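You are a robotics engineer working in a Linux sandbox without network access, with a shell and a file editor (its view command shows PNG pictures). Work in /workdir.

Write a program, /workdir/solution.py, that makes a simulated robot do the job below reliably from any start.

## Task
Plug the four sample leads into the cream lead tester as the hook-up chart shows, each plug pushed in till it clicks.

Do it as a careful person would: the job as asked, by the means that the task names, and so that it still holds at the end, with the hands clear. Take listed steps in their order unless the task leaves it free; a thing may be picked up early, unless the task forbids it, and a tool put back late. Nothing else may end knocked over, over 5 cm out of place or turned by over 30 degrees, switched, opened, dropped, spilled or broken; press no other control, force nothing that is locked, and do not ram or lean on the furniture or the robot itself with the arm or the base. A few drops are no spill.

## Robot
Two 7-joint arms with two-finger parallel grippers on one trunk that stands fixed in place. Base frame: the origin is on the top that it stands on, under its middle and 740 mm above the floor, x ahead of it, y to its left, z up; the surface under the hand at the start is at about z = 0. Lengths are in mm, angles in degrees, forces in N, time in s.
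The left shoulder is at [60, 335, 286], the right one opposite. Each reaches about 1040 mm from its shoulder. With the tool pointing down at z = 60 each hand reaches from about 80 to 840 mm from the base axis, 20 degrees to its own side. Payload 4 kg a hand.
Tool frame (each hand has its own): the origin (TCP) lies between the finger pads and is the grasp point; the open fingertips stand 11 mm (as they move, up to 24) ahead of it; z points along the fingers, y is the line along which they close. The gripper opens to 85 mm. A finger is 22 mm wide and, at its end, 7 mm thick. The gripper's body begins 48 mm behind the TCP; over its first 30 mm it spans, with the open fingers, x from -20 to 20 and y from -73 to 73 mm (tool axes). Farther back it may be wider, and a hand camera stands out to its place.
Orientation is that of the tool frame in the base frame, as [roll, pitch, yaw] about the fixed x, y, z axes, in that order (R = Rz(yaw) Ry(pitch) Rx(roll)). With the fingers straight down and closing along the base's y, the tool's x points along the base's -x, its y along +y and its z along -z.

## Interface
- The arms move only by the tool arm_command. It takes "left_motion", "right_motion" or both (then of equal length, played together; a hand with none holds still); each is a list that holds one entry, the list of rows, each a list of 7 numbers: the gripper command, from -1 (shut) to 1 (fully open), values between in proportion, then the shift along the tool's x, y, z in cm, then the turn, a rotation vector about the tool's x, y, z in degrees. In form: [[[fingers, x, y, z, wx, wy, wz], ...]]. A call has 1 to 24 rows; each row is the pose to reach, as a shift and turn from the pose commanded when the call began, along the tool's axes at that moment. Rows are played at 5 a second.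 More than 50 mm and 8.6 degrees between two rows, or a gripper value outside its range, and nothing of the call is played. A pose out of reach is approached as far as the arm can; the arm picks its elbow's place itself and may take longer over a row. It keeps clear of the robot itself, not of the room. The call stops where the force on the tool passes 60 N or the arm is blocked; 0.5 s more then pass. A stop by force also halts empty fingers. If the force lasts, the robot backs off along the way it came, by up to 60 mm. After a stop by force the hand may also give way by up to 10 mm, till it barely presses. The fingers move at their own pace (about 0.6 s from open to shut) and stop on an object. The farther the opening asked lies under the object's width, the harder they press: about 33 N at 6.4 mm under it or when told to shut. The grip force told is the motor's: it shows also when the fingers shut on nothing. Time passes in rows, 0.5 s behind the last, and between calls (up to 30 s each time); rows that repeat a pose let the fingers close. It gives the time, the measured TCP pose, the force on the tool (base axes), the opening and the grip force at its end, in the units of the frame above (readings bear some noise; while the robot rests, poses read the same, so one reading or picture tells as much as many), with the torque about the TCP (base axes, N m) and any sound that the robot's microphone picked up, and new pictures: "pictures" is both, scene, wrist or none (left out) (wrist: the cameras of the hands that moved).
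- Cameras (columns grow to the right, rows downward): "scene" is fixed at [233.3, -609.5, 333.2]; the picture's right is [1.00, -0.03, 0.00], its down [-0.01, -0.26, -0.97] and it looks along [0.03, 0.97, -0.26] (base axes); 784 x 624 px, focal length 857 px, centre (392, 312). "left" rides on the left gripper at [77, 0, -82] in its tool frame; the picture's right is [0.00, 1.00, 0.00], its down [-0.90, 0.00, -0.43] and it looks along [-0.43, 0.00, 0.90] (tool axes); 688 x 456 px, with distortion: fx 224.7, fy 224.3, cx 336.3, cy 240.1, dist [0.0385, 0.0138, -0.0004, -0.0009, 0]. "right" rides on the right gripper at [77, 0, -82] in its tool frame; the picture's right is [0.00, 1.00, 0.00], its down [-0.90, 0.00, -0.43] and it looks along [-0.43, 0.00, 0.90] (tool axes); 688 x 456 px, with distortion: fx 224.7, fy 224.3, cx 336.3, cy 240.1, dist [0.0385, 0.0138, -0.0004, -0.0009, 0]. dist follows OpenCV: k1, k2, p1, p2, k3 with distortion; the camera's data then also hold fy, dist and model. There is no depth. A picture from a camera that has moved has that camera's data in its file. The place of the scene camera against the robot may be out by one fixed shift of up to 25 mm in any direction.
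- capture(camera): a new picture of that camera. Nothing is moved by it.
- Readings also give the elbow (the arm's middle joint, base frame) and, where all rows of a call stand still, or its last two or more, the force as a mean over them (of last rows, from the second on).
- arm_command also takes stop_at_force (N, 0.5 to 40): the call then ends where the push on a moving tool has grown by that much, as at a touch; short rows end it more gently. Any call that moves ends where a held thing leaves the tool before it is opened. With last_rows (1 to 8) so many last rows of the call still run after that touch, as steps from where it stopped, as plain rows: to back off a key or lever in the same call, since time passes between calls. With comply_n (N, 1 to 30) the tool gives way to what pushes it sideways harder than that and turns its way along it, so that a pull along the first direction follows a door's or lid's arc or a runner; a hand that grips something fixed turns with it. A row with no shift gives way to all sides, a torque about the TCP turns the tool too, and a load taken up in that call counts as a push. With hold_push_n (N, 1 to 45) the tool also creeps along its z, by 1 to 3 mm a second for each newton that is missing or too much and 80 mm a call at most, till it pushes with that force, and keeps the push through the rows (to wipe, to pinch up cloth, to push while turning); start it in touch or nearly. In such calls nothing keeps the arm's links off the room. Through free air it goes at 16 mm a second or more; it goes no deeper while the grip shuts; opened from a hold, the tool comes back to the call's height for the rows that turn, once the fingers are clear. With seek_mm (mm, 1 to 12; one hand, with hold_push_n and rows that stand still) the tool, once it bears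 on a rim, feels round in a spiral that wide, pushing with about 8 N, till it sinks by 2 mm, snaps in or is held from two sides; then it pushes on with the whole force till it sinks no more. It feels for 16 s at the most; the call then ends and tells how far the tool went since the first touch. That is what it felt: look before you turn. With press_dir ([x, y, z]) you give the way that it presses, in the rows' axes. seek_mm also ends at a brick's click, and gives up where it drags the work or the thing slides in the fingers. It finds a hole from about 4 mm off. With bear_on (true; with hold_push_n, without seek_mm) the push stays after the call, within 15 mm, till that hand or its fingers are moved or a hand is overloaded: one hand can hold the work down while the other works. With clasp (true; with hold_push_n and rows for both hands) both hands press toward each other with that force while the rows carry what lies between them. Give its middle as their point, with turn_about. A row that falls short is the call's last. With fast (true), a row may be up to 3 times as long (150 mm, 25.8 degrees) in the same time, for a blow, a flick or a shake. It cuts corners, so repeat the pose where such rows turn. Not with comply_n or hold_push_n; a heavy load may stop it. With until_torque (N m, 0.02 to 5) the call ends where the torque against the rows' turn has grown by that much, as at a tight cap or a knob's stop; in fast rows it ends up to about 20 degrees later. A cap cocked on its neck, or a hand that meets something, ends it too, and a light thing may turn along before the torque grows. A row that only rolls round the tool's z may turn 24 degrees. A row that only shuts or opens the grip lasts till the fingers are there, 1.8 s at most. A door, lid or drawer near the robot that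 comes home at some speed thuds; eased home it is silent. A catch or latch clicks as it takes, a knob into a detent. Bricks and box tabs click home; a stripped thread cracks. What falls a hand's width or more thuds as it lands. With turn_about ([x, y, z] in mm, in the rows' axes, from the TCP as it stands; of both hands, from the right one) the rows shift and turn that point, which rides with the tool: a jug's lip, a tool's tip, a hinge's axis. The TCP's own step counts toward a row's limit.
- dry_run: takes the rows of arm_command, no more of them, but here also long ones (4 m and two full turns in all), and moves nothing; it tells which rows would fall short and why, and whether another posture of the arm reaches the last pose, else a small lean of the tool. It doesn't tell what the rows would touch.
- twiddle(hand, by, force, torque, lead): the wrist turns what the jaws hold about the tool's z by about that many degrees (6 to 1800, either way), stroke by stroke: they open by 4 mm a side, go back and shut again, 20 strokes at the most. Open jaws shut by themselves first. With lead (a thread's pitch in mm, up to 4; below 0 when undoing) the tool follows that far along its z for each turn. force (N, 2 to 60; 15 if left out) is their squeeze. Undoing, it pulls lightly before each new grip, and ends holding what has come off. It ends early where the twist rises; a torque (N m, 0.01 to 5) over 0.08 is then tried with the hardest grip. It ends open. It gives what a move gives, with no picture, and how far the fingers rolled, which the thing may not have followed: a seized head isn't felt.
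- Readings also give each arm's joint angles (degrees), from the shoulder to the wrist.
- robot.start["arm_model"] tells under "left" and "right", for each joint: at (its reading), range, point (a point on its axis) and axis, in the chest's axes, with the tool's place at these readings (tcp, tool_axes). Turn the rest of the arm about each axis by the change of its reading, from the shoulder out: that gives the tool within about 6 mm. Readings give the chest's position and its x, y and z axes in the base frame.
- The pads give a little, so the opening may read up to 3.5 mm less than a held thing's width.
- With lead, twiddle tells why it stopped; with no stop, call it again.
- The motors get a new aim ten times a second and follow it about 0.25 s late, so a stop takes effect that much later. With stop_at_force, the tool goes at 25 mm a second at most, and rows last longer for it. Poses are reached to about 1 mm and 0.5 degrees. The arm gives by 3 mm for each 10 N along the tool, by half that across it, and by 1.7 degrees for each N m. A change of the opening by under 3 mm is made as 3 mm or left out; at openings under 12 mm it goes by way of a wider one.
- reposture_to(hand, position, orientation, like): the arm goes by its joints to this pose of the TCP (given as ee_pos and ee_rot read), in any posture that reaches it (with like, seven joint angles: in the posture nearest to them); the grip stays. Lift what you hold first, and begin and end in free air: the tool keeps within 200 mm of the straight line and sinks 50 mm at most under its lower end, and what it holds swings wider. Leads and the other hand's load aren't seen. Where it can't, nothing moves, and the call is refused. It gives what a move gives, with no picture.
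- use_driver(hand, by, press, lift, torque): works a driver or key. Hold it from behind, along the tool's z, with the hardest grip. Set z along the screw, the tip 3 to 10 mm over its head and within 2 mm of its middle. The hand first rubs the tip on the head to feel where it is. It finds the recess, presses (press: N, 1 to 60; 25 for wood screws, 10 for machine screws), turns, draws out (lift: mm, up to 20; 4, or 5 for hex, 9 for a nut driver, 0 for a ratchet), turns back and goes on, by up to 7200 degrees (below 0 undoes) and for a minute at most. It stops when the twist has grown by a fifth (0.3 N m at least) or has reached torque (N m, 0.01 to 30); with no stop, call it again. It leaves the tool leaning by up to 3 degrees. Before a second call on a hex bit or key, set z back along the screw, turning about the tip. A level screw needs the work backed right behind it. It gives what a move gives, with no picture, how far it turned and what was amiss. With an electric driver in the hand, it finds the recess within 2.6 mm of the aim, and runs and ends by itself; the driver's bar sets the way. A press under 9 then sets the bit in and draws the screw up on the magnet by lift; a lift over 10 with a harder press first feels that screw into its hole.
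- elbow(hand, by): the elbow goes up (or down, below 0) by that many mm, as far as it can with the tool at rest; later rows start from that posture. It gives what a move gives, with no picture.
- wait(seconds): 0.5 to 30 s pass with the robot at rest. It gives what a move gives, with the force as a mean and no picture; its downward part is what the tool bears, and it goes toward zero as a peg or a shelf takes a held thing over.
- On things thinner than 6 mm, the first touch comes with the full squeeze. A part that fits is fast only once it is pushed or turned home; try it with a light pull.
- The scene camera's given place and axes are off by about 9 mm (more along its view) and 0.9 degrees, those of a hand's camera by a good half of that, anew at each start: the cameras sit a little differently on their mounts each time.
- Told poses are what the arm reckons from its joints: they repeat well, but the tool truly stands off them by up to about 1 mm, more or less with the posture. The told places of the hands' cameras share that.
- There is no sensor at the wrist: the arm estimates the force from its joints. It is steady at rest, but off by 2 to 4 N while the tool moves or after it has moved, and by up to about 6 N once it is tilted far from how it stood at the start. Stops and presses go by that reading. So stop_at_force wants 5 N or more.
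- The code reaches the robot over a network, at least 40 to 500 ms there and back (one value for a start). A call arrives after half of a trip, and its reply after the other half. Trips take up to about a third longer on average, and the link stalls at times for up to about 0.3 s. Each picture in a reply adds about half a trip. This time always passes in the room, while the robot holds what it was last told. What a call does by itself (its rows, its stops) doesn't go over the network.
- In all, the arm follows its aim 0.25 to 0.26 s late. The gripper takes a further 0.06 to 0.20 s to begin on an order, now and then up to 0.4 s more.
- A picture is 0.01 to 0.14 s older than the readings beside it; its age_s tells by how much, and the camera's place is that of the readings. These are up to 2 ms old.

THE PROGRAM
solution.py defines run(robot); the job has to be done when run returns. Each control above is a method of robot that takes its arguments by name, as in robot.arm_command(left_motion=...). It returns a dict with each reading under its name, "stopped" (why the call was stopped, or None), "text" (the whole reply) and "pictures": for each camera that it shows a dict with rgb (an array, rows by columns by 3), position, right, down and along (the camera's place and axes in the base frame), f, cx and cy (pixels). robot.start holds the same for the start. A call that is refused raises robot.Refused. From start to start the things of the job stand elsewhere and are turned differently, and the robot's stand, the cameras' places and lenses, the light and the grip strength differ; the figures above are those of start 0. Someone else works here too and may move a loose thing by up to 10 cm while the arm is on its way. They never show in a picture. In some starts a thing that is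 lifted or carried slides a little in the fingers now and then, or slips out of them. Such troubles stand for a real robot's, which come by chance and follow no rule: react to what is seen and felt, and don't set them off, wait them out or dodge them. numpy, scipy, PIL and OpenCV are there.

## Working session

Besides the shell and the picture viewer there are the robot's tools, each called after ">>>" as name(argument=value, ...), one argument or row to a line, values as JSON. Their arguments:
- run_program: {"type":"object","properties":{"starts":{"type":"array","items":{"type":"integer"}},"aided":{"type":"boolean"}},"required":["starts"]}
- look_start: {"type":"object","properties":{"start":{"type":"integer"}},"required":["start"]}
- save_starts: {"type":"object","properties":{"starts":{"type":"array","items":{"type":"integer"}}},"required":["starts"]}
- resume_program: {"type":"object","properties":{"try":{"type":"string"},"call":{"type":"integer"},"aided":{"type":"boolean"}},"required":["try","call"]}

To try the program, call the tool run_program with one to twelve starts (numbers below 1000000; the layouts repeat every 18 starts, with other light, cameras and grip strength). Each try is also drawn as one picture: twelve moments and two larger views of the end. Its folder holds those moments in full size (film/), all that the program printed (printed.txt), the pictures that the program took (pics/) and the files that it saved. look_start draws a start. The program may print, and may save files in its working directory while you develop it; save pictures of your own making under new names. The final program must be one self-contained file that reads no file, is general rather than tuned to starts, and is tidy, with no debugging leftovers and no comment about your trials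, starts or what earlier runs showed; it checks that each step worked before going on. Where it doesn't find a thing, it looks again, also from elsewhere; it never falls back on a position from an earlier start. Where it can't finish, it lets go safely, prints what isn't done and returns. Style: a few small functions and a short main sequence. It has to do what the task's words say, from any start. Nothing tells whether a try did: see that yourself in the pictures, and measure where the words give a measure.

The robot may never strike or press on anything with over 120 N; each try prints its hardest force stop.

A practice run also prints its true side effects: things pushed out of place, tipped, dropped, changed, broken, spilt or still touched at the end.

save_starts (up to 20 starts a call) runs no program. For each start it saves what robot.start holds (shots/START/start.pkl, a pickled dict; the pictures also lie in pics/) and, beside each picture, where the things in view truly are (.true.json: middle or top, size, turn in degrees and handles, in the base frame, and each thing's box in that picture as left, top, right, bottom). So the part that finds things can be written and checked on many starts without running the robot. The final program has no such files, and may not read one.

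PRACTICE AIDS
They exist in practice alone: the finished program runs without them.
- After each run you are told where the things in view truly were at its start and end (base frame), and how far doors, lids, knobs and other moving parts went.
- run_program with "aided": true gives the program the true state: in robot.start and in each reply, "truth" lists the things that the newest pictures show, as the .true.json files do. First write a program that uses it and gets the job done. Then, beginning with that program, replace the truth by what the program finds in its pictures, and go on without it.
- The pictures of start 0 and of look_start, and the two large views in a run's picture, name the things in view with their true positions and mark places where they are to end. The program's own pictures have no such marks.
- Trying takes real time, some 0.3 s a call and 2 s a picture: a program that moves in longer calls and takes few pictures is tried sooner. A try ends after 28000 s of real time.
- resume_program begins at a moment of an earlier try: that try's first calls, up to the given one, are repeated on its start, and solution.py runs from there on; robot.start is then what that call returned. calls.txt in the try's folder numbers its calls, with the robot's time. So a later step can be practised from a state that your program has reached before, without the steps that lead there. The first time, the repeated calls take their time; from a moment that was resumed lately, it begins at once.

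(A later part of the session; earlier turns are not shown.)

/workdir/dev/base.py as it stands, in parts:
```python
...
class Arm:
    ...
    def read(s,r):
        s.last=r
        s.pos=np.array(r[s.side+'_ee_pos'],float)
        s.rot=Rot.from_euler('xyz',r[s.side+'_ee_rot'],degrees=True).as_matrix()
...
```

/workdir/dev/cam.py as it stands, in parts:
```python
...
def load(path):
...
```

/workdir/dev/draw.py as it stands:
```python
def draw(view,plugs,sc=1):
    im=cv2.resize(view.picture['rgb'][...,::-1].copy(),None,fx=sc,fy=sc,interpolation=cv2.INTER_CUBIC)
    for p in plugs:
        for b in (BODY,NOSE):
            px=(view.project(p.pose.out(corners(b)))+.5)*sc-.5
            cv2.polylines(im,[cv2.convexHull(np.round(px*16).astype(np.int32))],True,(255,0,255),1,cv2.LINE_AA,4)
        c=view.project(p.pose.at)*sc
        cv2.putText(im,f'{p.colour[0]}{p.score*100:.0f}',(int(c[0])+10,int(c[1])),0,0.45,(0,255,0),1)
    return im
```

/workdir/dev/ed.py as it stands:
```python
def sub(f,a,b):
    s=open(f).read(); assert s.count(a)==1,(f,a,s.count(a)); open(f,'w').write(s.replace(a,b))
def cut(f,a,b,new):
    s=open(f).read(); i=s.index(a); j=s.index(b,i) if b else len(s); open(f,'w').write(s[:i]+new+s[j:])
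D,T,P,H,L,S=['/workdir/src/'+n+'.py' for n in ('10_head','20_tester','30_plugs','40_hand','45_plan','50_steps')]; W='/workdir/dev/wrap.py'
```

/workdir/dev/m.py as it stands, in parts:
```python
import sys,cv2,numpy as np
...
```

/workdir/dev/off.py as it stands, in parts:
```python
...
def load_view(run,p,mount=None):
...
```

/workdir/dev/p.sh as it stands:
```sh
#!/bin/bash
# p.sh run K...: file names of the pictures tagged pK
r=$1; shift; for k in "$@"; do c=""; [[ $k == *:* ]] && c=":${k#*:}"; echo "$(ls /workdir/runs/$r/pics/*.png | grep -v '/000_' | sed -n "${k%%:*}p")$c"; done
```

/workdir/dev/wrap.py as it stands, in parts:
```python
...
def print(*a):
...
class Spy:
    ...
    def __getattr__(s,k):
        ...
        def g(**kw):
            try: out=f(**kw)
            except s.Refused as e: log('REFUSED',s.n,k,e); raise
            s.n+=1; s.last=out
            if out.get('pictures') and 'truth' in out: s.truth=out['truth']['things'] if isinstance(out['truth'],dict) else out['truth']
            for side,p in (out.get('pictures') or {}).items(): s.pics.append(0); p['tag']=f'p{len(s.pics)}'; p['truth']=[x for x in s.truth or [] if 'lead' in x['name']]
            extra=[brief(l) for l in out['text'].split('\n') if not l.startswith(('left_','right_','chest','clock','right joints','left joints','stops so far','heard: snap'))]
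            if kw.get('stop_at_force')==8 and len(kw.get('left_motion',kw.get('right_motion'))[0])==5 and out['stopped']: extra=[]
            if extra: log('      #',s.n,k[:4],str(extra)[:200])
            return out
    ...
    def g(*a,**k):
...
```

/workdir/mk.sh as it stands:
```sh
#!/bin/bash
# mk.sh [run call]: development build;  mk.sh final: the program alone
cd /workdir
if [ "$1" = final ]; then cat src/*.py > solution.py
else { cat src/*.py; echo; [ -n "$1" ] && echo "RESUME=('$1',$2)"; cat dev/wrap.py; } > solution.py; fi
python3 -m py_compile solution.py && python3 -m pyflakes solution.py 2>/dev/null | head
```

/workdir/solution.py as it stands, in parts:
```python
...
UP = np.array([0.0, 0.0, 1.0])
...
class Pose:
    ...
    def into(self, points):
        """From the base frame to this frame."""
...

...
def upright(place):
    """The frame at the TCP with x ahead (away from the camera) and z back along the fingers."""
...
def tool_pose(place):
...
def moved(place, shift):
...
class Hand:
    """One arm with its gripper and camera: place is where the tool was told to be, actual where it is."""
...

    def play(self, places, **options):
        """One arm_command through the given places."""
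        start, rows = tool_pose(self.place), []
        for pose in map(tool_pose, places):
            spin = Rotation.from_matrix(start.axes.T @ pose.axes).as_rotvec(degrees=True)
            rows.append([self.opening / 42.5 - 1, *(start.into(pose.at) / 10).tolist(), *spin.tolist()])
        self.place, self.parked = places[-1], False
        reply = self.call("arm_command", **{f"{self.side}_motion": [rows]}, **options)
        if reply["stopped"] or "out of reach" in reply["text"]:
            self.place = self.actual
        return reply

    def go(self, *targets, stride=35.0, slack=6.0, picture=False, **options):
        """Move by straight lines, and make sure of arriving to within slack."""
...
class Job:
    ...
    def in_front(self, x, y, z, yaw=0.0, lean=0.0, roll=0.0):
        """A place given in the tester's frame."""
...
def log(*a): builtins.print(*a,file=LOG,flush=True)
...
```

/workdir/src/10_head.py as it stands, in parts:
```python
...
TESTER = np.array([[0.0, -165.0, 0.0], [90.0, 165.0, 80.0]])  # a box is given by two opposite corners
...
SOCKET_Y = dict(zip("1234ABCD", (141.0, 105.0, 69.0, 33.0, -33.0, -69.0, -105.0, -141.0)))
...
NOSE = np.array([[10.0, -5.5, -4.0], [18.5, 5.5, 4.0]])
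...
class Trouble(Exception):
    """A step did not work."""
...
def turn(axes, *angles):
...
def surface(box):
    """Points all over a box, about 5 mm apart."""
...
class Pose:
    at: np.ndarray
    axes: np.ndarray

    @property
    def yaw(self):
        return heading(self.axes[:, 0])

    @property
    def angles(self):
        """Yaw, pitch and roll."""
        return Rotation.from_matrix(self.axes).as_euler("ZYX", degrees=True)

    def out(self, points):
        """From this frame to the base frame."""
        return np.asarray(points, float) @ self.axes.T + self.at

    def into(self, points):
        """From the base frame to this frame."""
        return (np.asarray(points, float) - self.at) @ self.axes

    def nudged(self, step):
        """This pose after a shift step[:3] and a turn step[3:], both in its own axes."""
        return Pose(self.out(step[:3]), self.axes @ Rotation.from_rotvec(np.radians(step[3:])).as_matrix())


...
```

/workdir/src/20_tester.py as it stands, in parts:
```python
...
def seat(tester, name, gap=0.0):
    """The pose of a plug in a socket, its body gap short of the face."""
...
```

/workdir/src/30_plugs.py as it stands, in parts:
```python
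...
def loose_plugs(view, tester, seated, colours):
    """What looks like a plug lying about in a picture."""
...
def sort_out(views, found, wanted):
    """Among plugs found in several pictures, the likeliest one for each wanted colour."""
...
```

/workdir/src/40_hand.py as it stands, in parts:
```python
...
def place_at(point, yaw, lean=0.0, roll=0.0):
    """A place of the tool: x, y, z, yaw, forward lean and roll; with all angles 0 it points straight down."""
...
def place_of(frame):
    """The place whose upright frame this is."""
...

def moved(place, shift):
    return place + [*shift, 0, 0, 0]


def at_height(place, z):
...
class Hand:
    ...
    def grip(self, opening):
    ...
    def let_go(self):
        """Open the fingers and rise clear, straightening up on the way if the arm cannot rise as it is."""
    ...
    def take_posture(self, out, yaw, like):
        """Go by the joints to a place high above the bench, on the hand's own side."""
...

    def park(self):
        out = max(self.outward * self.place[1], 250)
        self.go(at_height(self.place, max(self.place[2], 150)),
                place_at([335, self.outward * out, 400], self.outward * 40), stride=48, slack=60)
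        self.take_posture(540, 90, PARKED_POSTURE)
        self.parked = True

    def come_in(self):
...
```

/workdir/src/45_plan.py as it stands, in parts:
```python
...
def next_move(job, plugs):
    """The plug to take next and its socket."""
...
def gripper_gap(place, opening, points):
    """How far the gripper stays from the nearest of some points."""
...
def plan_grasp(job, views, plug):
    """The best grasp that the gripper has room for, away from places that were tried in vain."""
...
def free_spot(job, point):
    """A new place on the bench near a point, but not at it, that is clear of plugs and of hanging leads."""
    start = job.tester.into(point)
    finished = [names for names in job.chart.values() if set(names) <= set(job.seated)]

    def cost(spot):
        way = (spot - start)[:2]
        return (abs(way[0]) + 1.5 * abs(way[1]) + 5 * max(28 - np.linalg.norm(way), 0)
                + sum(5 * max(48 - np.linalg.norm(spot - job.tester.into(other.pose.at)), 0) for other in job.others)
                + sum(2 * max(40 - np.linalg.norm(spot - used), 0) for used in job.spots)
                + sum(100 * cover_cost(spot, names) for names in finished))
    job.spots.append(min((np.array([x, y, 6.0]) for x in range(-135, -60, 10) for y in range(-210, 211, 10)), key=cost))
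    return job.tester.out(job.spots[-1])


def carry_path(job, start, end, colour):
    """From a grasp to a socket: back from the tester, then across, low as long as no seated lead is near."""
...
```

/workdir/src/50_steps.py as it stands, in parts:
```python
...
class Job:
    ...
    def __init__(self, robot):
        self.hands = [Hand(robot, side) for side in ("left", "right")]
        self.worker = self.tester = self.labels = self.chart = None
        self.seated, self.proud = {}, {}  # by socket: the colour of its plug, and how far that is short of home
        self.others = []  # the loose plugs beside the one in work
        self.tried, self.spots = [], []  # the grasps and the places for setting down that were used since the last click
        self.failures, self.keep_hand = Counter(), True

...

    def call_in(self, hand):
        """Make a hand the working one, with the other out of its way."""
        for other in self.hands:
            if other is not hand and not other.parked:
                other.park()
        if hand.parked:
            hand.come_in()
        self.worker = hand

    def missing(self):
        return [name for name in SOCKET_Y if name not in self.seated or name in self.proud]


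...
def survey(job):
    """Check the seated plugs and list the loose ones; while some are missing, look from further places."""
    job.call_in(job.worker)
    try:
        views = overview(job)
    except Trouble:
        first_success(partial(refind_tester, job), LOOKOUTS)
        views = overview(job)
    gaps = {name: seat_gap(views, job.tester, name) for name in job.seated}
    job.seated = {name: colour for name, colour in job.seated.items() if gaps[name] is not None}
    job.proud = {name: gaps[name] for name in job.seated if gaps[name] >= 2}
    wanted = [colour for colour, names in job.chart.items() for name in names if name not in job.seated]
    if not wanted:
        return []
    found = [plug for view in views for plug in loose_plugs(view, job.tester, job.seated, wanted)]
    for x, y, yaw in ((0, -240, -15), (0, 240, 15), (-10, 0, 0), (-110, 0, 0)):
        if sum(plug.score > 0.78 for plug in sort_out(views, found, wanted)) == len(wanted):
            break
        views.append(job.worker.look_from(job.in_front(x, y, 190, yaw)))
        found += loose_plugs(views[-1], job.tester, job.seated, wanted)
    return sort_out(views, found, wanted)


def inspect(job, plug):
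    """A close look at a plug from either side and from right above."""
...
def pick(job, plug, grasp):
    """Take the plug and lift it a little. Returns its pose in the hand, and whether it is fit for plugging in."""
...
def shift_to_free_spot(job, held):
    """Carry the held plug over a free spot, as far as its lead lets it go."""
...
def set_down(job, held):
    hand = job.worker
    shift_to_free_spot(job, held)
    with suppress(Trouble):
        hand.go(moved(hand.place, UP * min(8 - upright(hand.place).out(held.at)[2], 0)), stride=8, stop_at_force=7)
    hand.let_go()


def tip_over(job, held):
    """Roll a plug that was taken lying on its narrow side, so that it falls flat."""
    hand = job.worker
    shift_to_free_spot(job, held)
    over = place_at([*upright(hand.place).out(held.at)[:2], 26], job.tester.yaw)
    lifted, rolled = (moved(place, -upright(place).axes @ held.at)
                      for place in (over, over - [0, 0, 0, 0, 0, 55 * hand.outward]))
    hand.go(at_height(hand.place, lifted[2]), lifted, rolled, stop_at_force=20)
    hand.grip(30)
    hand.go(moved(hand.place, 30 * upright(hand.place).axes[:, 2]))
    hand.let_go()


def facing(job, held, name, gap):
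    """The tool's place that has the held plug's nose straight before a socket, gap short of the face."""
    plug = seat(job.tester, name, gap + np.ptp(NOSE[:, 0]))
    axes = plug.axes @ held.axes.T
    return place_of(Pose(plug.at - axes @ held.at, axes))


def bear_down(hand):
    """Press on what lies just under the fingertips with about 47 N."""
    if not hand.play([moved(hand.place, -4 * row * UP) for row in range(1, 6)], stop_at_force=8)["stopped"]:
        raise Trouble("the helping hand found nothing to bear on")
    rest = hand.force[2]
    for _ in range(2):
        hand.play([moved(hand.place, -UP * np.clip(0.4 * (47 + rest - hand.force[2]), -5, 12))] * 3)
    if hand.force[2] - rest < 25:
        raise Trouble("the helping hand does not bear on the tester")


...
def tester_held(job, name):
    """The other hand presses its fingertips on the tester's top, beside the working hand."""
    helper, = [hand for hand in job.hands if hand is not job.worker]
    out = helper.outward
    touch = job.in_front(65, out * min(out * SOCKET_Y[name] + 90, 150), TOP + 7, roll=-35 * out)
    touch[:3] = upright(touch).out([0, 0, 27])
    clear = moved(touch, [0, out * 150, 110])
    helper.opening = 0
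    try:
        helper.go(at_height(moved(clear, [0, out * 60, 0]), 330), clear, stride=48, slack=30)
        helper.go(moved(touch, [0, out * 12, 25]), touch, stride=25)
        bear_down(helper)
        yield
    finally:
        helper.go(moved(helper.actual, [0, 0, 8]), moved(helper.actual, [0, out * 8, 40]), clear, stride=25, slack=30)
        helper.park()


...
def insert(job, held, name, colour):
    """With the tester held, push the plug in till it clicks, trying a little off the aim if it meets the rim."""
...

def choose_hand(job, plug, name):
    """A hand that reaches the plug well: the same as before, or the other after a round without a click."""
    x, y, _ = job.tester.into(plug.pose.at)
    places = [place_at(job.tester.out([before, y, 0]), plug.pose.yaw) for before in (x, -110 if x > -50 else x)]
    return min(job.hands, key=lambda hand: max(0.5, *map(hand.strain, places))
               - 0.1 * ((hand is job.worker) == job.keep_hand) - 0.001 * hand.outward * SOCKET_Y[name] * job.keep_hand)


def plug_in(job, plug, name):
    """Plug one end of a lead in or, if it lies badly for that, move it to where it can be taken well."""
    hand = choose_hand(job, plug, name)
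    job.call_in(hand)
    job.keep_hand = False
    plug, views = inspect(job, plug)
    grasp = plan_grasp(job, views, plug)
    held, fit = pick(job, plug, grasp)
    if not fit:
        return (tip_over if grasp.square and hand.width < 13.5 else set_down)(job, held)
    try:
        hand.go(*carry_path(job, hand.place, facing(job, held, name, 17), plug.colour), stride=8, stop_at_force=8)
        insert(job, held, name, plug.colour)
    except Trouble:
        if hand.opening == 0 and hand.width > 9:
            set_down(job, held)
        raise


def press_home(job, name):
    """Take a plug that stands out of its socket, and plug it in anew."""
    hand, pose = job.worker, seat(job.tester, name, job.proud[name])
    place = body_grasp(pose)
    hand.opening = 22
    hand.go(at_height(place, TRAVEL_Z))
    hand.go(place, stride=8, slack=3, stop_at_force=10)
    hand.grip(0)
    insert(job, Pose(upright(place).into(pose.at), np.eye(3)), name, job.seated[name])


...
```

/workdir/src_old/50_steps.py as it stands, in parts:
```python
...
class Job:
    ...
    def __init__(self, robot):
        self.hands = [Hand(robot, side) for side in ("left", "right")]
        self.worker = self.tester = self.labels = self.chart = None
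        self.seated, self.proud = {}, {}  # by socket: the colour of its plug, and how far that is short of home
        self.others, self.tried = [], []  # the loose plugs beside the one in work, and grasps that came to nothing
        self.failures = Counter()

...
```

```bash
cd /workdir; for d in runs/017* runs/018*; do echo == $d; sed 's/ helper.*//' $d/log.txt | cut -c1-170; done
```

```text
== runs/017_start23
SURVEY 196 p2 518s [405.4 121.4] -2.3 24BC  w(-41,-174,20) w(-23,-216,23) y(-86,-103,-32) y(-77,44,36|83)
 move yellow [ -86.4 -102.5] -> A
  inspect p3 yellow 0.91 z7.4 [-33.7   1.   78.5] TRUE yel [ 0.9 -0.1  1.5] yaw -34 tilt 90 [0.0, 18.0]
  grasp 0 r SQ  cost 0 [-5.  21.5  0.4] [-33.7  -1.  -11.5] 27 entry [ -0. -12.]
  held 207 [  4.9  -0.  -22.1] False 12.4
      # 211 arm_ ['right hand out of reach, approached as far as the arm can: row 1 (row 1: joint 4, 7 at its end (1 is at the shoulder); short by 21.0 mm and 0.0 degrees
PRINT 211 the right hand did not get to its place (out of reach)
      # 213 arm_ ['right hand out of reach, approached as far as the arm can: row 2 (row 2: joint 4, 7 at its end (1 is at the shoulder); short by 19.0 mm and 0.0 degrees
      # 218 arm_ ['right hand out of reach, approached as far as the arm can: row 12 (row 12: joint 4 at its end (1 is at the shoulder); short by 10.0 mm and 1.0 degrees)
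PRINT 218 the right hand did not get to its place (out of reach)
      # 224 arm_ ['right hand out of reach, approached as far as the arm can: row 12 (row 12: joint 4 at its end (1 is at the shoulder); short by 11.0 mm and 1.0 degrees)
PRINT 224 the right hand did not get to its place (out of reach)
      # 230 arm_ ['right hand out of reach, approached as far as the arm can: row 12 (row 12: joint 4 at its end (1 is at the shoulder); short by 12.0 mm and 1.0 degrees)
PRINT 230 the right hand did not get to its place (out of reach)
      # 236 arm_ ['right hand out of reach, approached as far as the arm can: row 12 (row 12: joint 4 at its end (1 is at the shoulder); short by 11.0 mm and 1.0 degrees)
PRINT 236 the right hand did not get to its place (out of reach)
      # 242 arm_ ['right hand out of reach, approached as far as the arm can: row 12 (row 12: joint 4 at its end (1 is at the shoulder); short by 12.0 mm and 1.0 degrees)
PRINT 242 the right hand did not get to its place (out of reach)
      # 248 arm_ ['right hand out of reach, approached as far as the arm can: row 12 (row 12: joint 4 at its end (1 is at the shoulder); short by 11.0 mm and 1.0 degrees)
PRINT 248 the right hand did not get to its place (out of reach)
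      # 254 arm_ ['right hand out of reach, approached as far as the arm can: row 12 (row 12: joint 4 at its end (1 is at the shoulder); short by 11.0 mm and 1.0 degrees)
PRINT 254 the right hand did not get to its place (out of reach)
      # 260 arm_ ['right hand out of reach, approached as far as the arm can: row 12 (row 12: joint 4 at its end (1 is at the shoulder); short by 11.0 mm and 1.0 degrees)
PRINT 260 the right hand did not get to its place (out of reach)
      # 266 arm_ ['right hand out of reach, approached as far as the arm can: row 12 (row 12: joint 4 at its end (1 is at the shoulder); short by 11.0 mm and 1.0 degrees)
PRINT 266 the right hand did not get to its place (out of reach)
      # 272 arm_ ['right hand out of reach, approached as far as the arm can: row 12 (row 12: joint 4 at its end (1 is at the shoulder); short by 12.0 mm and 1.0 degrees)
PRINT 272 the right hand did not get to its place (out of reach)
      # 278 arm_ ['right hand out of reach, approached as far as the arm can: row 12 (row 12: joint 4 at its end (1 is at the shoulder); short by 11.0 mm and 1.0 degrees)
PRINT 278 the right hand did not get to its place (out of reach)
      # 284 arm_ ['right hand out of reach, approached as far as the arm can: row 12 (row 12: joint 4 at its end (1 is at the shoulder); short by 12.0 mm and 1.0 degrees)
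PRINT 284 the right hand did not get to its place (out of reach)
      # 290 arm_ ['right hand out of reach, approached as far as the arm can: row 12 (row 12: joint 4 at its end (1 is at the shoulder); short by 11.0 mm and 1.0 degrees)
PRINT 290 the right hand did not get to its place (out of reach)
      # 296 arm_ ['right hand out of reach, approached as far as the arm can: row 12 (row 12: joint 4 at its end (1 is at the shoulder); short by 11.0 mm and 1.0 degrees)
PRINT 296 the right hand did not get to its place (out of reach)
      # 302 arm_ ['right hand out of reach, approached as far as the arm can: row 12 (row 12: joint 4 at its end (1 is at the shoulder); short by 12.0 mm and 1.0 degrees)
PRINT 302 the right hand did not get to its place (out of reach)
      # 308 arm_ ['right hand out of reach, approached as far as the arm can: row 12 (row 12: joint 4 at its end (1 is at the shoulder); short by 12.0 mm and 1.0 degrees)
PRINT 308 the right hand did not get to its place (out of reach)
      # 314 arm_ ['right hand out of reach, approached as far as the arm can: row 12 (row 12: joint 4 at its end (1 is at the shoulder); short by 12.0 mm and 1.0 degrees)
PRINT 314 the right hand did not get to its place (out of reach)
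      # 320 arm_ ['right hand out of reach, approached as far as the arm can: row 12 (row 12: joint 4 at its end (1 is at the shoulder); short by 12.0 mm and 1.0 degrees)
PRINT 320 the right hand did not get to its place (out of reach)
      # 326 arm_ ['right hand out of reach, approached as far as the arm can: row 12 (row 12: joint 4 at its end (1 is at the shoulder); short by 12.0 mm and 1.0 degrees)
PRINT 326 the right hand did not get to its place (out of reach)
      # 332 arm_ ['right hand out of reach, approached as far as the arm can: row 12 (row 12: joint 4 at its end (1 is at the shoulder); short by 11.0 mm and 1.0 degrees)
PRINT 332 the right hand did not get to its place (out of reach)
      # 338 arm_ ['right hand out of reach, approached as far as the arm can: row 12 (row 12: joint 4 at its end (1 is at the shoulder); short by 11.0 mm and 1.0 degrees)
PRINT 338 the right hand did not get to its place (out of reach)
      # 344 arm_ ['right hand out of reach, approached as far as the arm can: row 12 (row 12: joint 4 at its end (1 is at the shoulder); short by 11.0 mm and 1.0 degrees)
PRINT 344 the right hand did not get to its place (out of reach)
      # 350 arm_ ['right hand out of reach, approached as far as the arm can: row 12 (row 12: joint 4 at its end (1 is at the shoulder); short by 11.0 mm and 1.0 degrees)
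PRINT 350 the right hand did not get to its place (out of reach)
SURVEY 352 p99 974s [405.6 121.3] -2.4 24BC  w(-40,-175,20) w(-23,-215,23) y(-107,-93,-30) y(-93,16,21|79)
PRINT 358 Not done: no plug is home in socket 1, 3, A, D.
== runs/018_start25
      # 320 arm_ ['left hand out of reach, approached as far as the arm can: row 4 (row 4: joint 4 at its end (1 is at the shoulder); short by 17.0 mm and 2.0 degrees)']
SURVEY 317 p3 831s [414.6 -52.8] 2.3 13ABD  r(48,291,22) r(64,250,22) b(-66,59,37|85)
 move black [-65.6  59.1] -> 4
  inspect p4 black 0.88 z23.5 [ 31.7  -8.2 -14. ] TRUE bla [-0.4  1.2  0.6] yaw 28 tilt 97 [14.0, 35.0]
  grasp 0 l SQ  cost 0 [-5.   0.  19.7] [ 31.7   8.2 -14. ] 27 entry [-12.  24.]
  in hand p7 [  2.8   0.  -20.7] 14.7 aim [ 0.8 -0.5] ERR [0.  0.8 0.8] tilt 88 [41.0, 54.0]
  push True 344 0.8/3 1.6/8 2.7/12 3.8/17 7.8/17 | yz [ 1.4 -0.4] F [1.6 1.7]
SURVEY 351 p9 917s [414.6 -53. ] 2.3 134ABD  r(48,291,22) r(64,250,21)
 move red [ 64.4 250. ] -> 2
  inspect p10 red 0.98 z6.0 [22. -0. -0.] TRUE red [-0.6  1.8 -0. ] yaw 23 tilt 90 [0.0, 12.0]
  grasp 1 l SQ  cost 0 [-5.   0.  19.7] [22.  0. -0.] 27 entry [0. 0.]
  in hand p13 [  4.   -0.  -21.2] 14.7 aim [ 0.3 -0.3] ERR [ 0.2  1.1 -0.4] tilt 90 [40.0, 52.0]
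  push True 377 1.4/2 2.4/8 3.8/13 7.6/15 | yz [1.7 0.1] F [1.5 1. ]
SURVEY 384 p15 1009s [414.7 -52.9] 2.3 1234ABD  r(-62,240,47)
 move red [-62.1 239.9] -> C
  inspect p16 red 0.99 z6.0 [48.1 -0.   0. ] TRUE red [-0.8  1.4 -0. ] yaw 48 tilt 90 [0.0, 12.0]
  grasp 2 r SQ  cost 0 [-5.  -0.  19.7] [48.1  0.   0. ] 27 entry [0. 0.]
  in hand p19 [  4.9  -0.  -19.5] 14.7 aim [0.7 0.5] ERR [ 0.4  0.1 -0.3] tilt 90 [39.0, 51.0]
  push True 415 0.2/2 2.0/7 3.2/11 4.3/16 8.5/17 | yz [1.1 0.3] F [1.4 2.3]
SURVEY 422 p21 1112s [414.8 -52.1] 2.5 1234ABCD  
PRINT 428 All four leads are plugged in.
```

```bash
cd /workdir && grep -l dry_run dev/*.py; grep -h -i -A3 "dry" runs/00*/printed.txt | cut -c1-300 | head -20; python3 - <<'E'
import pickle,numpy as np
s=pickle.load(open('/workdir/shots/0/start.pkl','rb')); m=s['arm_model']['right']
print(m['range']); print(np.round(m['point'])); print(m['tcp'])
E
cat > dev/t21.py <<'E'
exec(open('/workdir/dev/off.py').read())
CH={'yellow':'1A','red':'2C','white':'3D','black':'4B'}
n=0
for run in sys.argv[1:]:
  R=pickle.load(open(run+'/rec.pkl','rb')); groups=[]; last=None
  for r in R:
    if r[0]=='loose':
        if last is None or not np.allclose(last,r[2][0]): groups.append([])
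        groups[-1].append(r[1:]); last=r[2][0]
  for gi,G in enumerate(groups[:9]):
    V=[load_view(run,g[0]) for g in G]; T=Pose(*G[0][1]); seated=G[0][2]
    wanted=[c for c,n_ in CH.items() for k in n_ if k not in seated]
    if not wanted: continue
    tr=[x for g in G for x in g[0]['truth'] if 'plug' in x['name']]
    for p in sort_out(V,[p for v in V for p in loose_plugs(v,T,seated,wanted)],wanted):
        t=min(tr,key=lambda x:np.linalg.norm((np.array(x['centre'])-p.pose.at)[:2])); n+=1
        if abs(p.pose.angles[2])>45 or t['foot_top_z'][1]>15: print(run[-7:],gi,p.colour,round(float(p.score),2),p.pose.angles,t['foot_top_z'],t['tilt'])
print(n)
E
python3 dev/t21.py runs/015_start2[36] > /tmp/a & python3 dev/t21.py runs/015_start2[47] > /tmp/b; wait; cat /tmp/a /tmp/b
```

```text
[[-175.0, 175.0], [-126.0, 126.0], [-175.0, 175.0], [2.0, 145.0], [-175.0, 175.0], [-117.0, 117.0], [-175.0, 175.0]]
[[  60. -330. -128.]
 [  63. -334.    0.]
 [ 117. -304.  201.]
 [ 163. -264.  403.]
 [ 302. -114.  361.]
 [ 374.  -40.  339.]
 [ 374.  -40.  172.]]
[374.4, -40.0, 29.7]
start23 3 yellow 0.9 [-61.1   0.    2.1] [-2.0, 19.0] 78
start23 3 white 0.88 [21.9 -0.  88.2] [0.0, 12.0] 90
start23 5 yellow 0.95 [-32.3   0.2   0.1] [0.0, 18.0] 90
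start23 5 yellow 0.79 [36.   1.4 88.1] [-2.0, 22.0] 76
start26 2 yellow 0.95 [-32.3   0.3  91.4] [0.0, 16.0] 91
start26 2 yellow 0.95 [-10.5   9.4  92.3] [-2.0, 20.0] 80
78
82
```

```bash
cd /workdir && python3 - <<'E'
exec(open('/workdir/dev/ed.py').read())
cut(H,"    def play(","        self.place, self.parked = places[-1]",'''    def motion(self, places):
        """The rows that lead through the given places, as an argument for the robot."""
        start, rows = tool_pose(self.place), []
        for pose in map(tool_pose, places):
            spin = Rotation.from_matrix(start.axes.T @ pose.axes).as_rotvec(degrees=True)
            rows.append([self.opening / 42.5 - 1, *(start.into(pose.at) / 10).tolist(), *spin.tolist()])
        return {f"{self.side}_motion": [rows]}

    def play(self, places, **options):
        """One arm_command through the given places."""
        motion = self.motion(places)
''')
sub(H,'''**{f"{self.side}_motion": [rows]}, **options)''','''**motion, **options)''')
E
./mk.sh 015_start23 196; cat >> solution.py <<'E'
def work(job):
    h=job.worker
    h.go(job.in_front(-100,-90,120))
    for roll in (55,-55):
        for yaw in (-60,-30,0,30,60):
            a=job.in_front(-100,-90,46,yaw); b=job.in_front(-100,-90,38,yaw,0,roll)
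            r=SPY.r.dry_run(**h.motion([a,b,moved(b,30*upright(b).axes[:,2])]))
            log(roll,yaw,list(r.keys()) if yaw==0 and roll>0 else '',r['text'][:260])
E
```

```text
(no output)
```

>>> resume_program(
  try="015_start23",
  call=196,
)

```text
start 23: the program ran to its end; ended at 525 s after 15 calls; force stops 0; side effects: none; picture: runs/019_start23/film.png
truly, at the start (base frame, mm): red sample lead middle [194.0, 173.0, 3.0]; red lead plug middle [265.0, 238.0, 6.0], turned -61.0 degrees; red lead plug middle [287.0, 200.0, 6.0], turned -61.0 degrees; black sample lead middle [260.0, 78.0, 4.0]; black lead plug middle [333.0, 142.0, 6.0], turned -61.0 degrees; black lead plug middle [351.0, 103.0, 6.0], turned -61.0 degrees; yellow sample lead middle [257.0, 23.0, 4.0]; yellow lead plug middle [347.0, 51.0, 6.0], turned -87.0 degrees; yellow lead plug middle [354.0, 14.0, 6.0], turned -83.0 degrees; white sample lead middle [277.0, -104.0, 3.0]; white lead plug middle [357.0, -51.0, 6.0], turned -69.0 degrees; white lead plug middle [372.0, -92.0, 6.0], turned -69.0 degrees; brown wire reel middle [620.0, 454.0, 25.0], turned -90.0 degrees; hook-up chart middle [612.0, 147.0, 140.0], turned -94.0 degrees; orange wire reel middle [632.0, 532.0, 25.0], turned -90.0 degrees; cream lead tester middle [450.0, 120.0, 40.0], turned -92.0 degrees
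truly, at the end (base frame, mm): red sample lead middle [320.0, 125.0, 31.0]; red lead plug middle [399.0, 227.0, 44.0], turned -92.0 degrees; red lead plug middle [390.0, 17.0, 45.0], turned -93.0 degrees; black sample lead middle [310.0, 95.0, 21.0]; black lead plug middle [395.0, 155.0, 45.0], turned -91.0 degrees; black lead plug middle [392.0, 53.0, 45.0], turned -94.0 degrees; yellow sample lead middle [241.0, 103.0, 19.0]; yellow lead plug middle [329.0, 169.0, 10.0], turned -137.0 degrees; yellow lead plug middle [314.0, 23.0, 9.0], turned -124.0 degrees; white sample lead middle [277.0, -104.0, 3.0]; white lead plug middle [357.0, -51.0, 6.0], turned -69.0 degrees; white lead plug middle [372.0, -92.0, 6.0], turned -69.0 degrees; leaflet middle [569.0, -540.0, 133.0], turned -90.0 degrees; green controller board middle [310.0, -540.0, 16.0], turned -90.0 degrees; blue relay board middle [335.0, -335.0, 22.0], turned -90.0 degrees; blue relay board middle [287.0, -335.0, 22.0], turned -90.0 degrees
Not done: no plug is home in socket 1, 3, A, D.
```

```bash
cd /workdir; cat runs/019*/log.txt
```

```text
55 -60  every row is in reach
55 -30  right hand would fall short: row 2, 3 (row 2: joint 4 at its end (1 is at the shoulder); short by 2.0 mm and 15.0 degrees; no clear posture reaches the last pose from here; it does with the tool turned by [-25.0, 16.0, 0.0] degrees about the base axes)
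55 0 ['stopped', 'text', 'every row is in reach', 'pictures'] every row is in reach
55 30  every row is in reach
55 60  every row is in reach
-55 -60  every row is in reach
-55 -30  right hand would fall short: row 3 (row 3: joint 6 at its end (1 is at the shoulder); short by 24.0 mm and 1.0 degrees; no clear posture reaches the last pose from here; it does with the tool turned by [12.0, -1.0, -9.0] degrees about the base axes)
-55 0  every row is in reach
-55 30  every row is in reach
-55 60  every row is in reach
PRINT 201 Not done: no plug is home in socket 1, 3, A, D.
```

```bash
cd /workdir && python3 - <<'E'
exec(open('/workdir/dev/ed.py').read())
sub(H,'''    def play(self, places, **options):''','''    def reaches(self, *places):
        return "every row is in reach" in self.robot.dry_run(**self.motion(places))["text"]

    def play(self, places, **options):''')
cut(H,"    def park(","        self.take_posture(540",'''    def park(self):
        high = place_at([335, self.outward * max(self.outward * self.place[1], 250), 400], self.outward * 40)
        with suppress(Trouble):
            self.go(at_height(self.place, max(self.place[2], 160)), high, stride=48, slack=60)
        if self.actual[2] < 150:
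            raise Trouble(f"the {self.side} hand does not get clear of the bench")
''')
sub(H,'''def moved(place, shift):''','''def holding(held, pose):
    """The place that brings a plug, which sits in the hand as held, into a pose."""
    axes = pose.axes @ held.axes.T
    return place_of(Pose(pose.at - axes @ held.at, axes))


def moved(place, shift):''')
cut(S,"def tip_over","def bear_down",'''def tip_over(job, held):
    """Roll a plug that was taken on its narrow side so that it falls flat, each time the other way round."""
    hand, first = job.worker, (-1) ** len(job.spots)
    shift_to_free_spot(job, held)
    point = np.array([*upright(hand.place).out(held.at)[:2], 26])
    drawn_back = lambda place, by: moved(place, by * upright(place).axes[:, 2])
    for way, yaw in itertools.product((first, -first), job.tester.yaw + np.array([0, 30, -30, 55, -55])):
        level, rolled, beyond = (holding(held, Pose(point, turn("ZX", yaw, way * roll))) for roll in (0, 55, 63))
        if (gripper_gap(rolled, 30, job.tester.out(surface(TESTER))) > 5
                and hand.reaches(level, beyond, drawn_back(beyond, 50))):
            hand.go(at_height(hand.place, level[2]), level, rolled, stop_at_force=20)
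            hand.grip(30)
            hand.go(drawn_back(rolled, 25))
            break
    hand.let_go()


def facing(job, held, name, gap):
    """The place that has the held plug's nose straight before a socket, gap short of the face."""
    return holding(held, seat(job.tester, name, gap + np.ptp(NOSE[:, 0])))


''')
sub(L,"for y in range(-210, 211, 10)), key=cost))","for y in range(-170, 201, 10)), key=cost))")
sub(S,"self.failures, self.keep_hand = Counter(), True","self.failures = Counter()")
cut(S,"    def call_in","    def missing",'''    @property
    def helper(self):
        return self.hands[self.worker is self.hands[0]]

    def call_in(self, hand):
        """Make a hand the working one, with the other out of its way."""
        self.worker = hand
        if not self.helper.parked:
            self.helper.park()
        if hand.parked:
            hand.come_in()

''')
sub(S,"    job.call_in(job.worker)\n    try:\n        views = overview","    try:\n        views = overview")
sub(S,'''    helper, = [hand for hand in job.hands if hand is not job.worker]
    out = helper.outward
''','''    helper, out = job.helper, job.helper.outward
''')
sub(S,'''    hand.let_go()
    job.tried, job.spots, job.keep_hand = [], [], True
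''','''    hand.let_go()
    job.tried, job.spots = [], []
''')
cut(S,"def choose_hand","def press_home",'''def choose_hand(job, plug, name):
    """A hand that reaches the plug well, if possible the working one."""
    x, y, _ = job.tester.into(plug.pose.at)
    places = [place_at(job.tester.out([before, y, 0]), plug.pose.yaw) for before in (x, -110 if x > -50 else x)]
    return min(job.hands, key=lambda hand: max(0.5, *map(hand.strain, places))
               - 0.1 * (hand is job.worker) - 0.001 * hand.outward * SOCKET_Y[name] * (not job.tried))


def plug_in(job, plug, name):
    """Plug one end of a lead in and return True; if it lies badly for that, only move it to a better place."""
    hand = choose_hand(job, plug, name)
    job.call_in(hand)
    plug, views = inspect(job, plug)
    grasp = plan_grasp(job, views, plug)
    held, fit = pick(job, plug, grasp)
    if not fit:
        (tip_over if grasp.square and hand.width < 13.5 else set_down)(job, held)
        return False
    try:
        hand.go(*carry_path(job, hand.place, facing(job, held, name, 17), plug.colour), stride=8, stop_at_force=8)
        insert(job, held, name, plug.colour)
    except Trouble:
        if hand.opening == 0 and hand.width > 9:
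            set_down(job, held)
        raise
    return True


''')
cut(S,"def work","def run",'''def work(job):
    """Look and plug in till a look shows all eight plugs at home; after a round without a click, change hands."""
    clicked = True
    for _ in range(40):
        hand, clicked, colour = job.worker if clicked else job.helper, False, None
        try:
            job.call_in(hand)
            plugs = survey(job)
            if not job.missing() or job.failures.total() >= 16:
                return
            if job.proud:
                press_home(job, min(job.proud))
            else:
                plug, name = next_move(job, plugs)
                colour, job.others = plug.colour, [other for other in plugs if other is not plug]
                clicked = plug_in(job, plug, name)
        except Trouble as trouble:
            print(trouble)
            job.failures[colour] += 1
            job.worker.let_go()


''')
sub(W,"            if extra: log(","            if k=='dry_run': extra=[e[:60] for e in extra]\n            if extra: log(")
E
./mk.sh 015_start23 196
```

```text
(no output)
```

>>> resume_program(
  try="015_start23",
  call=196,
  aided=true,
)

```text
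start 23: the program ran to its end; ended at 1958 s after 565 calls; force stops 0; side effects: lead tester tipped; lead tester was pushed out of place; picture: runs/020_start23/film.png
truly, at the start (base frame, mm): red sample lead middle [194.0, 173.0, 3.0]; red lead plug middle [265.0, 238.0, 6.0], turned -61.0 degrees; red lead plug middle [287.0, 200.0, 6.0], turned -61.0 degrees; black sample lead middle [260.0, 78.0, 4.0]; black lead plug middle [333.0, 142.0, 6.0], turned -61.0 degrees; black lead plug middle [351.0, 103.0, 6.0], turned -61.0 degrees; yellow sample lead middle [257.0, 23.0, 4.0]; yellow lead plug middle [347.0, 51.0, 6.0], turned -87.0 degrees; yellow lead plug middle [354.0, 14.0, 6.0], turned -83.0 degrees; white sample lead middle [277.0, -104.0, 3.0]; white lead plug middle [357.0, -51.0, 6.0], turned -69.0 degrees; white lead plug middle [372.0, -92.0, 6.0], turned -69.0 degrees; brown wire reel middle [620.0, 454.0, 25.0], turned -90.0 degrees; hook-up chart middle [612.0, 147.0, 140.0], turned -94.0 degrees; orange wire reel middle [632.0, 532.0, 25.0], turned -90.0 degrees; cream lead tester middle [450.0, 120.0, 40.0], turned -92.0 degrees
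truly, at the end (base frame, mm): red sample lead middle [254.0, 163.0, 169.0]; red lead plug middle [243.0, 271.0, 101.0], turned -69.0 degrees; red lead plug middle [317.0, 76.0, 101.0], turned -70.0 degrees; black sample lead middle [269.0, 149.0, 184.0]; black lead plug middle [268.0, 205.0, 102.0], turned -69.0 degrees; black lead plug middle [304.0, 110.0, 101.0], turned -70.0 degrees; yellow sample lead middle [257.0, 97.0, 106.0]; yellow lead plug middle [210.0, 122.0, 18.0], turned -94.0 degrees; yellow lead plug middle [238.0, 53.0, 20.0], turned -84.0 degrees; white sample lead middle [303.0, 157.0, 173.0]; white lead plug middle [256.0, 238.0, 102.0], turned -69.0 degrees; white lead plug middle [330.0, 43.0, 101.0], turned -69.0 degrees; leaflet middle [569.0, -540.0, 133.0], turned -90.0 degrees; green controller board middle [310.0, -540.0, 16.0], turned -90.0 degrees; blue relay board middle [335.0, -335.0, 22.0], turned -90.0 degrees; blue relay board middle [287.0, -335.0, 22.0], turned -90.0 degrees
the right hand did not get to its place (out of reach)
the right hand did not get to its place (out of reach)
the yellow plug is not where it was seen
the right hand did not get to its place (out of reach)
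the yellow plug is not where it was seen
the right hand did not get to its place (out of reach)
the right hand did not get to its place (out of reach)
the fingers shut to 0.0 mm on the yellow plug
the fingers shut to 0.0 mm on the yellow plug
the fingers shut to 0.0 mm on the yellow plug
the tester is not in view
the tester is not in view
the tester is not in view
the tester is not in view
the tester is not in view
the tester is not in view
the tester is not in view
the tester is not in view
the tester is not in view
the tester is not in view
the tester is not in view
the tester is not in view
the tester is not in view
the tester is not in view
the tester is not in view
the tester is not in view
the tester is not in view
the tester is not in view
the tester is not in view
the tester is not in view
the tester is not in view
the tester is not in view
the tester is not in view
the tester is not in view
the tester is not in view
the tester is not in view
the tester is not in view
Not done: no plug is home in socket 1, A.
```

```bash
cd /workdir; sed 's/ helper.*//' runs/020*/log.txt | cut -c1-170 | head -70
```

```text
      # 200 arm_ ['right hand out of reach, approached as far as the arm can: row 12 (row 12: joint 4 at its end (1 is at the shoulder); short by 11.0 mm and 1.0 degrees)
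PRINT 200 the right hand did not get to its place (out of reach)
SURVEY 205 p10 559s [404.6 121.1] -2.5 24BC  w(-23,-214,18) w(-40,-174,23) y(-86,-102,-31) y(-77,43,36|76)
 move yellow [ -86.  -102.1] -> A
  inspect p11 yellow 0.85 z7.3 [-33.9   1.6  79.6] TRUE yel [ 1.4 -0.4  1.6] yaw -34 tilt 90 [0.0, 18.0]
  grasp 0 l SQ  cost 0 [-5.  21.4  0.3] [-33.9  -1.6 -10.4] 27 entry [ -0. -12.]
  held 220 [  5.5  -0.  -21.6] False 12.1
      # 222 dry_ ['every row is in reach']
  tip over 227 [-120.5 -138.1] ()
      # 234 arm_ ['right hand out of reach, approached as far as the arm can: row 12 (row 12: joint 4 at its end (1 is at the shoulder); short by 12.0 mm and 1.0 degrees)
PRINT 234 the right hand did not get to its place (out of reach)
SURVEY 239 p23 647s [404.8 121.3] -2.5 24BC  w(-23,-214,18) w(-40,-174,22) y(-109,-95,-38|88) y(-93,15,21|45)
 move yellow [-92.7  14.7] -> 1
  inspect p24 yellow 0.53 z9.8 [20.2 18.6 81.4] TRUE yel [1.3 2.3 0.9] yaw -70 tilt 74 [-2.0, 23.0]
PRINT 248 the yellow plug is not where it was seen
      # 257 arm_ ['right hand out of reach, approached as far as the arm can: row 12 (row 12: joint 4 at its end (1 is at the shoulder); short by 12.0 mm and 1.0 degrees)
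PRINT 257 the right hand did not get to its place (out of reach)
SURVEY 262 p36 711s [404.7 121.2] -2.5 24BC  w(-23,-215,18) w(-40,-174,23) y(-108,-94,-35) y(-93,17,21|47)
 move yellow [-93.2  17. ] -> 1
  inspect p37 yellow 0.47 z8.3 [20.5 20.2 -3.8] TRUE yel [0.1 2.2 2.4] yaw -70 tilt 74 [-2.0, 23.0]
PRINT 271 the yellow plug is not where it was seen
      # 280 arm_ ['right hand out of reach, approached as far as the arm can: row 12 (row 12: joint 4 at its end (1 is at the shoulder); short by 12.0 mm and 1.0 degrees)
PRINT 280 the right hand did not get to its place (out of reach)
SURVEY 285 p49 775s [404.6 121. ] -2.5 24BC  w(-23,-214,18) w(-40,-174,24) y(-108,-94,-35) y(-93,17,21|49)
 move white [ -39.8 -173.8] -> 3
  inspect p50 white 0.91 z6.0 [21.1 -0.  -0. ] TRUE whi [1.2 0.4 0. ] yaw 21 tilt 90 [0.0, 12.0]
  grasp 1 l SQ  cost 0 [-5.   0.  19.7] [21.1  0.  -0. ] 27 entry [0. 0.]
  in hand p53 [  4.7  -0.  -19.8] 14.8 aim [ 0.2 -0.1] ERR [ 1.1  0.6 -0.1] tilt 90 [39.0, 51.0]
  push True 316 -0.0/2 1.3/8 2.7/12 3.6/18 8.5/18 | yz [ 0.5 -0. ] F [-3.   4.6]
SURVEY 323 p59 872s [404.7 121.1] -2.5 234BC  w(-82,-124,-47) y(-86,9,-3|74) y(-105,-83,-27|71)
 move white [ -81.6 -124. ] -> D
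  inspect p60 white 0.95 z6.0 [-48.2   0.    0. ] TRUE whi [0.6 0.5 1. ] yaw -48 tilt 87 [0.0, 13.0]
  grasp 2 r SQ  cost 0 [-5.  -0.  19.7] [-48.2  -0.    0. ] 27 entry [0. 0.]
  in hand p63 [  5.1   0.  -19.7] 14.8 aim [ 0.7 -0.7] ERR [-0.1 -0.3  1.1] tilt 87 [39.0, 52.0]
  push True 356 0.4/1 2.1/6 3.3/11 4.3/16 8.6/15 | yz [1.2 0.1] F [0.7 2.1]
      # 367 arm_ ['right hand out of reach, approached as far as the arm can: row 12 (row 12: joint 4 at its end (1 is at the shoulder); short by 13.0 mm and 1.0 degrees)
PRINT 367 the right hand did not get to its place (out of reach)
SURVEY 372 p73 999s [404.6 121. ] -2.5 234BCD  y(-103,-83,-29|77) y(-86,9,-3|55)
 move yellow [-85.8   9.5] -> 1
  inspect p74 yellow 0.71 z6.4 [-3.   9.   3.1] TRUE yel [1.7 0.  1.4] yaw -3 tilt 76 [-2.0, 19.0]
  grasp 3 l SQ  cost 16 [-5.2 -1.9 21.1] [-3.  -9.   3.1] 27 entry [ 14. -12.]
PRINT 387 the fingers shut to 0.0 mm on the yellow plug
      # 400 arm_ ['right hand out of reach, approached as far as the arm can: row 13 (row 13: joint 4 at its end (1 is at the shoulder); short by 20.0 mm and 1.0 degrees)
SURVEY 392 p86 1062s [369.  122.6] 2.8 234BCD  y(-77,20,12|68) y(-81,-82,-23|55)
 move yellow [-76.5  20.4] -> 1
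  inspect p87 yellow 0.78 z8.9 [ 9.7 16.4 -1.4] TRUE yel [ 0.9  0.4 -1.2] yaw 11 tilt 78 [-2.0, 18.0]
  grasp 4 r SQ  cost 3 [-5.   0.  19.7] [  9.7 -16.4  -1.4] 27 entry [  0. -24.]
PRINT 411 the fingers shut to 0.0 mm on the yellow plug
SURVEY 416 p95 1113s [368.6 122.4] 2.7 234BCD  y(-82,-82,-15|62) y(-79,34,24|52)
 move yellow [-79.   33.8] -> 1
  inspect p96 yellow 0.55 z9.8 [19.9 17.  92.8] TRUE yel [ 0.4  0.2 -1.1] yaw 20 tilt 76 [-2.0, 20.0]
  grasp 5 l SQ  cost 10 [-5.  19.7 -0. ] [ 19.9 -17.    2.8] 27 entry [ -0. -36.]
PRINT 431 the fingers shut to 0.0 mm on the yellow plug
PRINT 443 the tester is not in view
PRINT 455 the tester is not in view
PRINT 467 the tester is not in view
PRINT 479 the tester is not in view
PRINT 491 the tester is not in view
PRINT 503 the tester is not in view
PRINT 515 the tester is not in view
PRINT 527 the tester is not in view
PRINT 539 the tester is not in view
PRINT 551 the tester is not in view
PRINT 563 the tester is not in view
PRINT 575 the tester is not in view
PRINT 587 the tester is not in view
PRINT 599 the tester is not in view
PRINT 611 the tester is not in view
PRINT 623 the tester is not in view
PRINT 635 the tester is not in view
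```

```bash
cd /workdir && sed -n '/^38[0-9] /p;/^42[4-9] /p;/^43[0-4] /p' runs/020_start23/calls.txt | tr '\n' ';'; python3 dev/m.py v/a.png 3 0.9 $(dev/p.sh 020_start23 13 26 76 81 98 99)
```

```text
380 1003.8 s arm_command;381 1005.7 s arm_command;382 1007.9 s arm_command;383 1012.5 s arm_command;384 1014.0 s arm_command;385 1015.4 s arm_command;386 1016.5 s arm_command;387 1018.2 s arm_command;388 1020.0 s arm_command;389 1021.9 s arm_command;424 1117.8 s arm_command;425 1119.9 s arm_command;426 1122.4 s arm_command;427 1127.6 s arm_command;428 1129.1 s arm_command;429 1130.5 s arm_command;430 1131.6 s arm_command;431 1133.1 s arm_command;432 1134.8 s arm_command;433 1136.8 s arm_command;434 1139.1 s arm_command;
```

View /workdir/v/a.png

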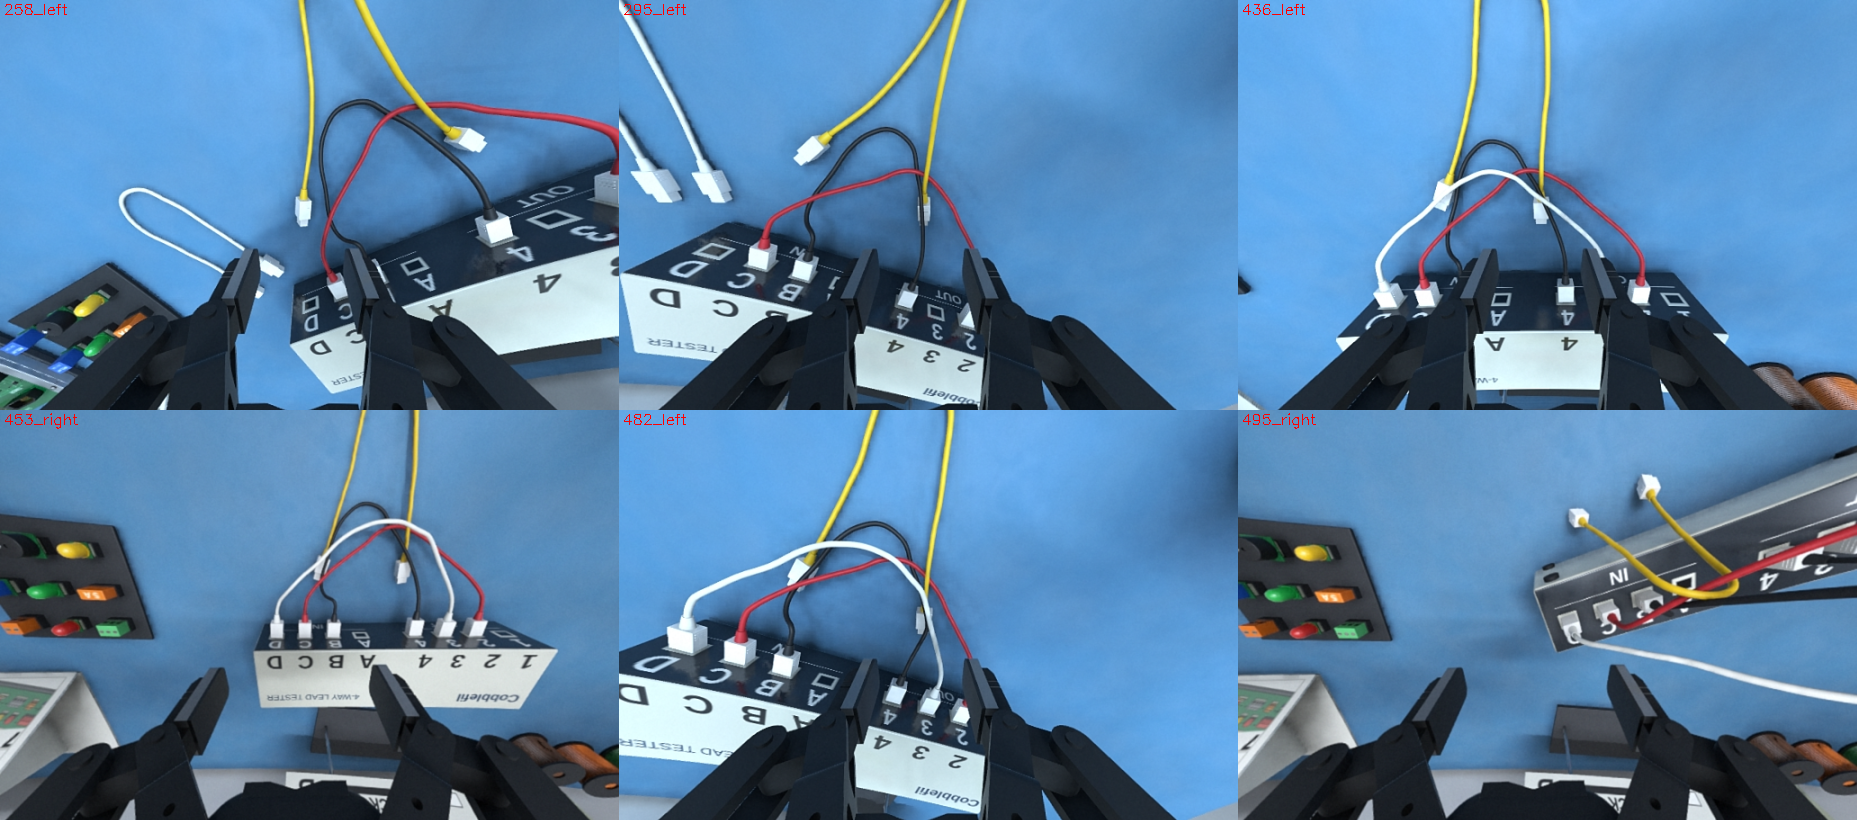

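```bash
cd /workdir && { cat src/*.py; cat <<'E'

np.set_printoptions(precision=1,suppress=True)
def run(robot):
    h=Hand(robot,'left'); h.opening=0
    def snap(r,t): print(t,h.actual,h.force,h.width,r['stopped'])
    snap(h.play([h.place]*2,pictures='both'),'closed')
    h.opening=25
    snap(h.play([h.place]*3,pictures='both'),'open')
    for k in range(6):
        snap(h.play([moved(h.place,10*UP),*[moved(h.place,20*UP)]*3],pictures='both' if k%2==0 else 'none'),k)
E
} > solution.py
```

```text
(no output)
```

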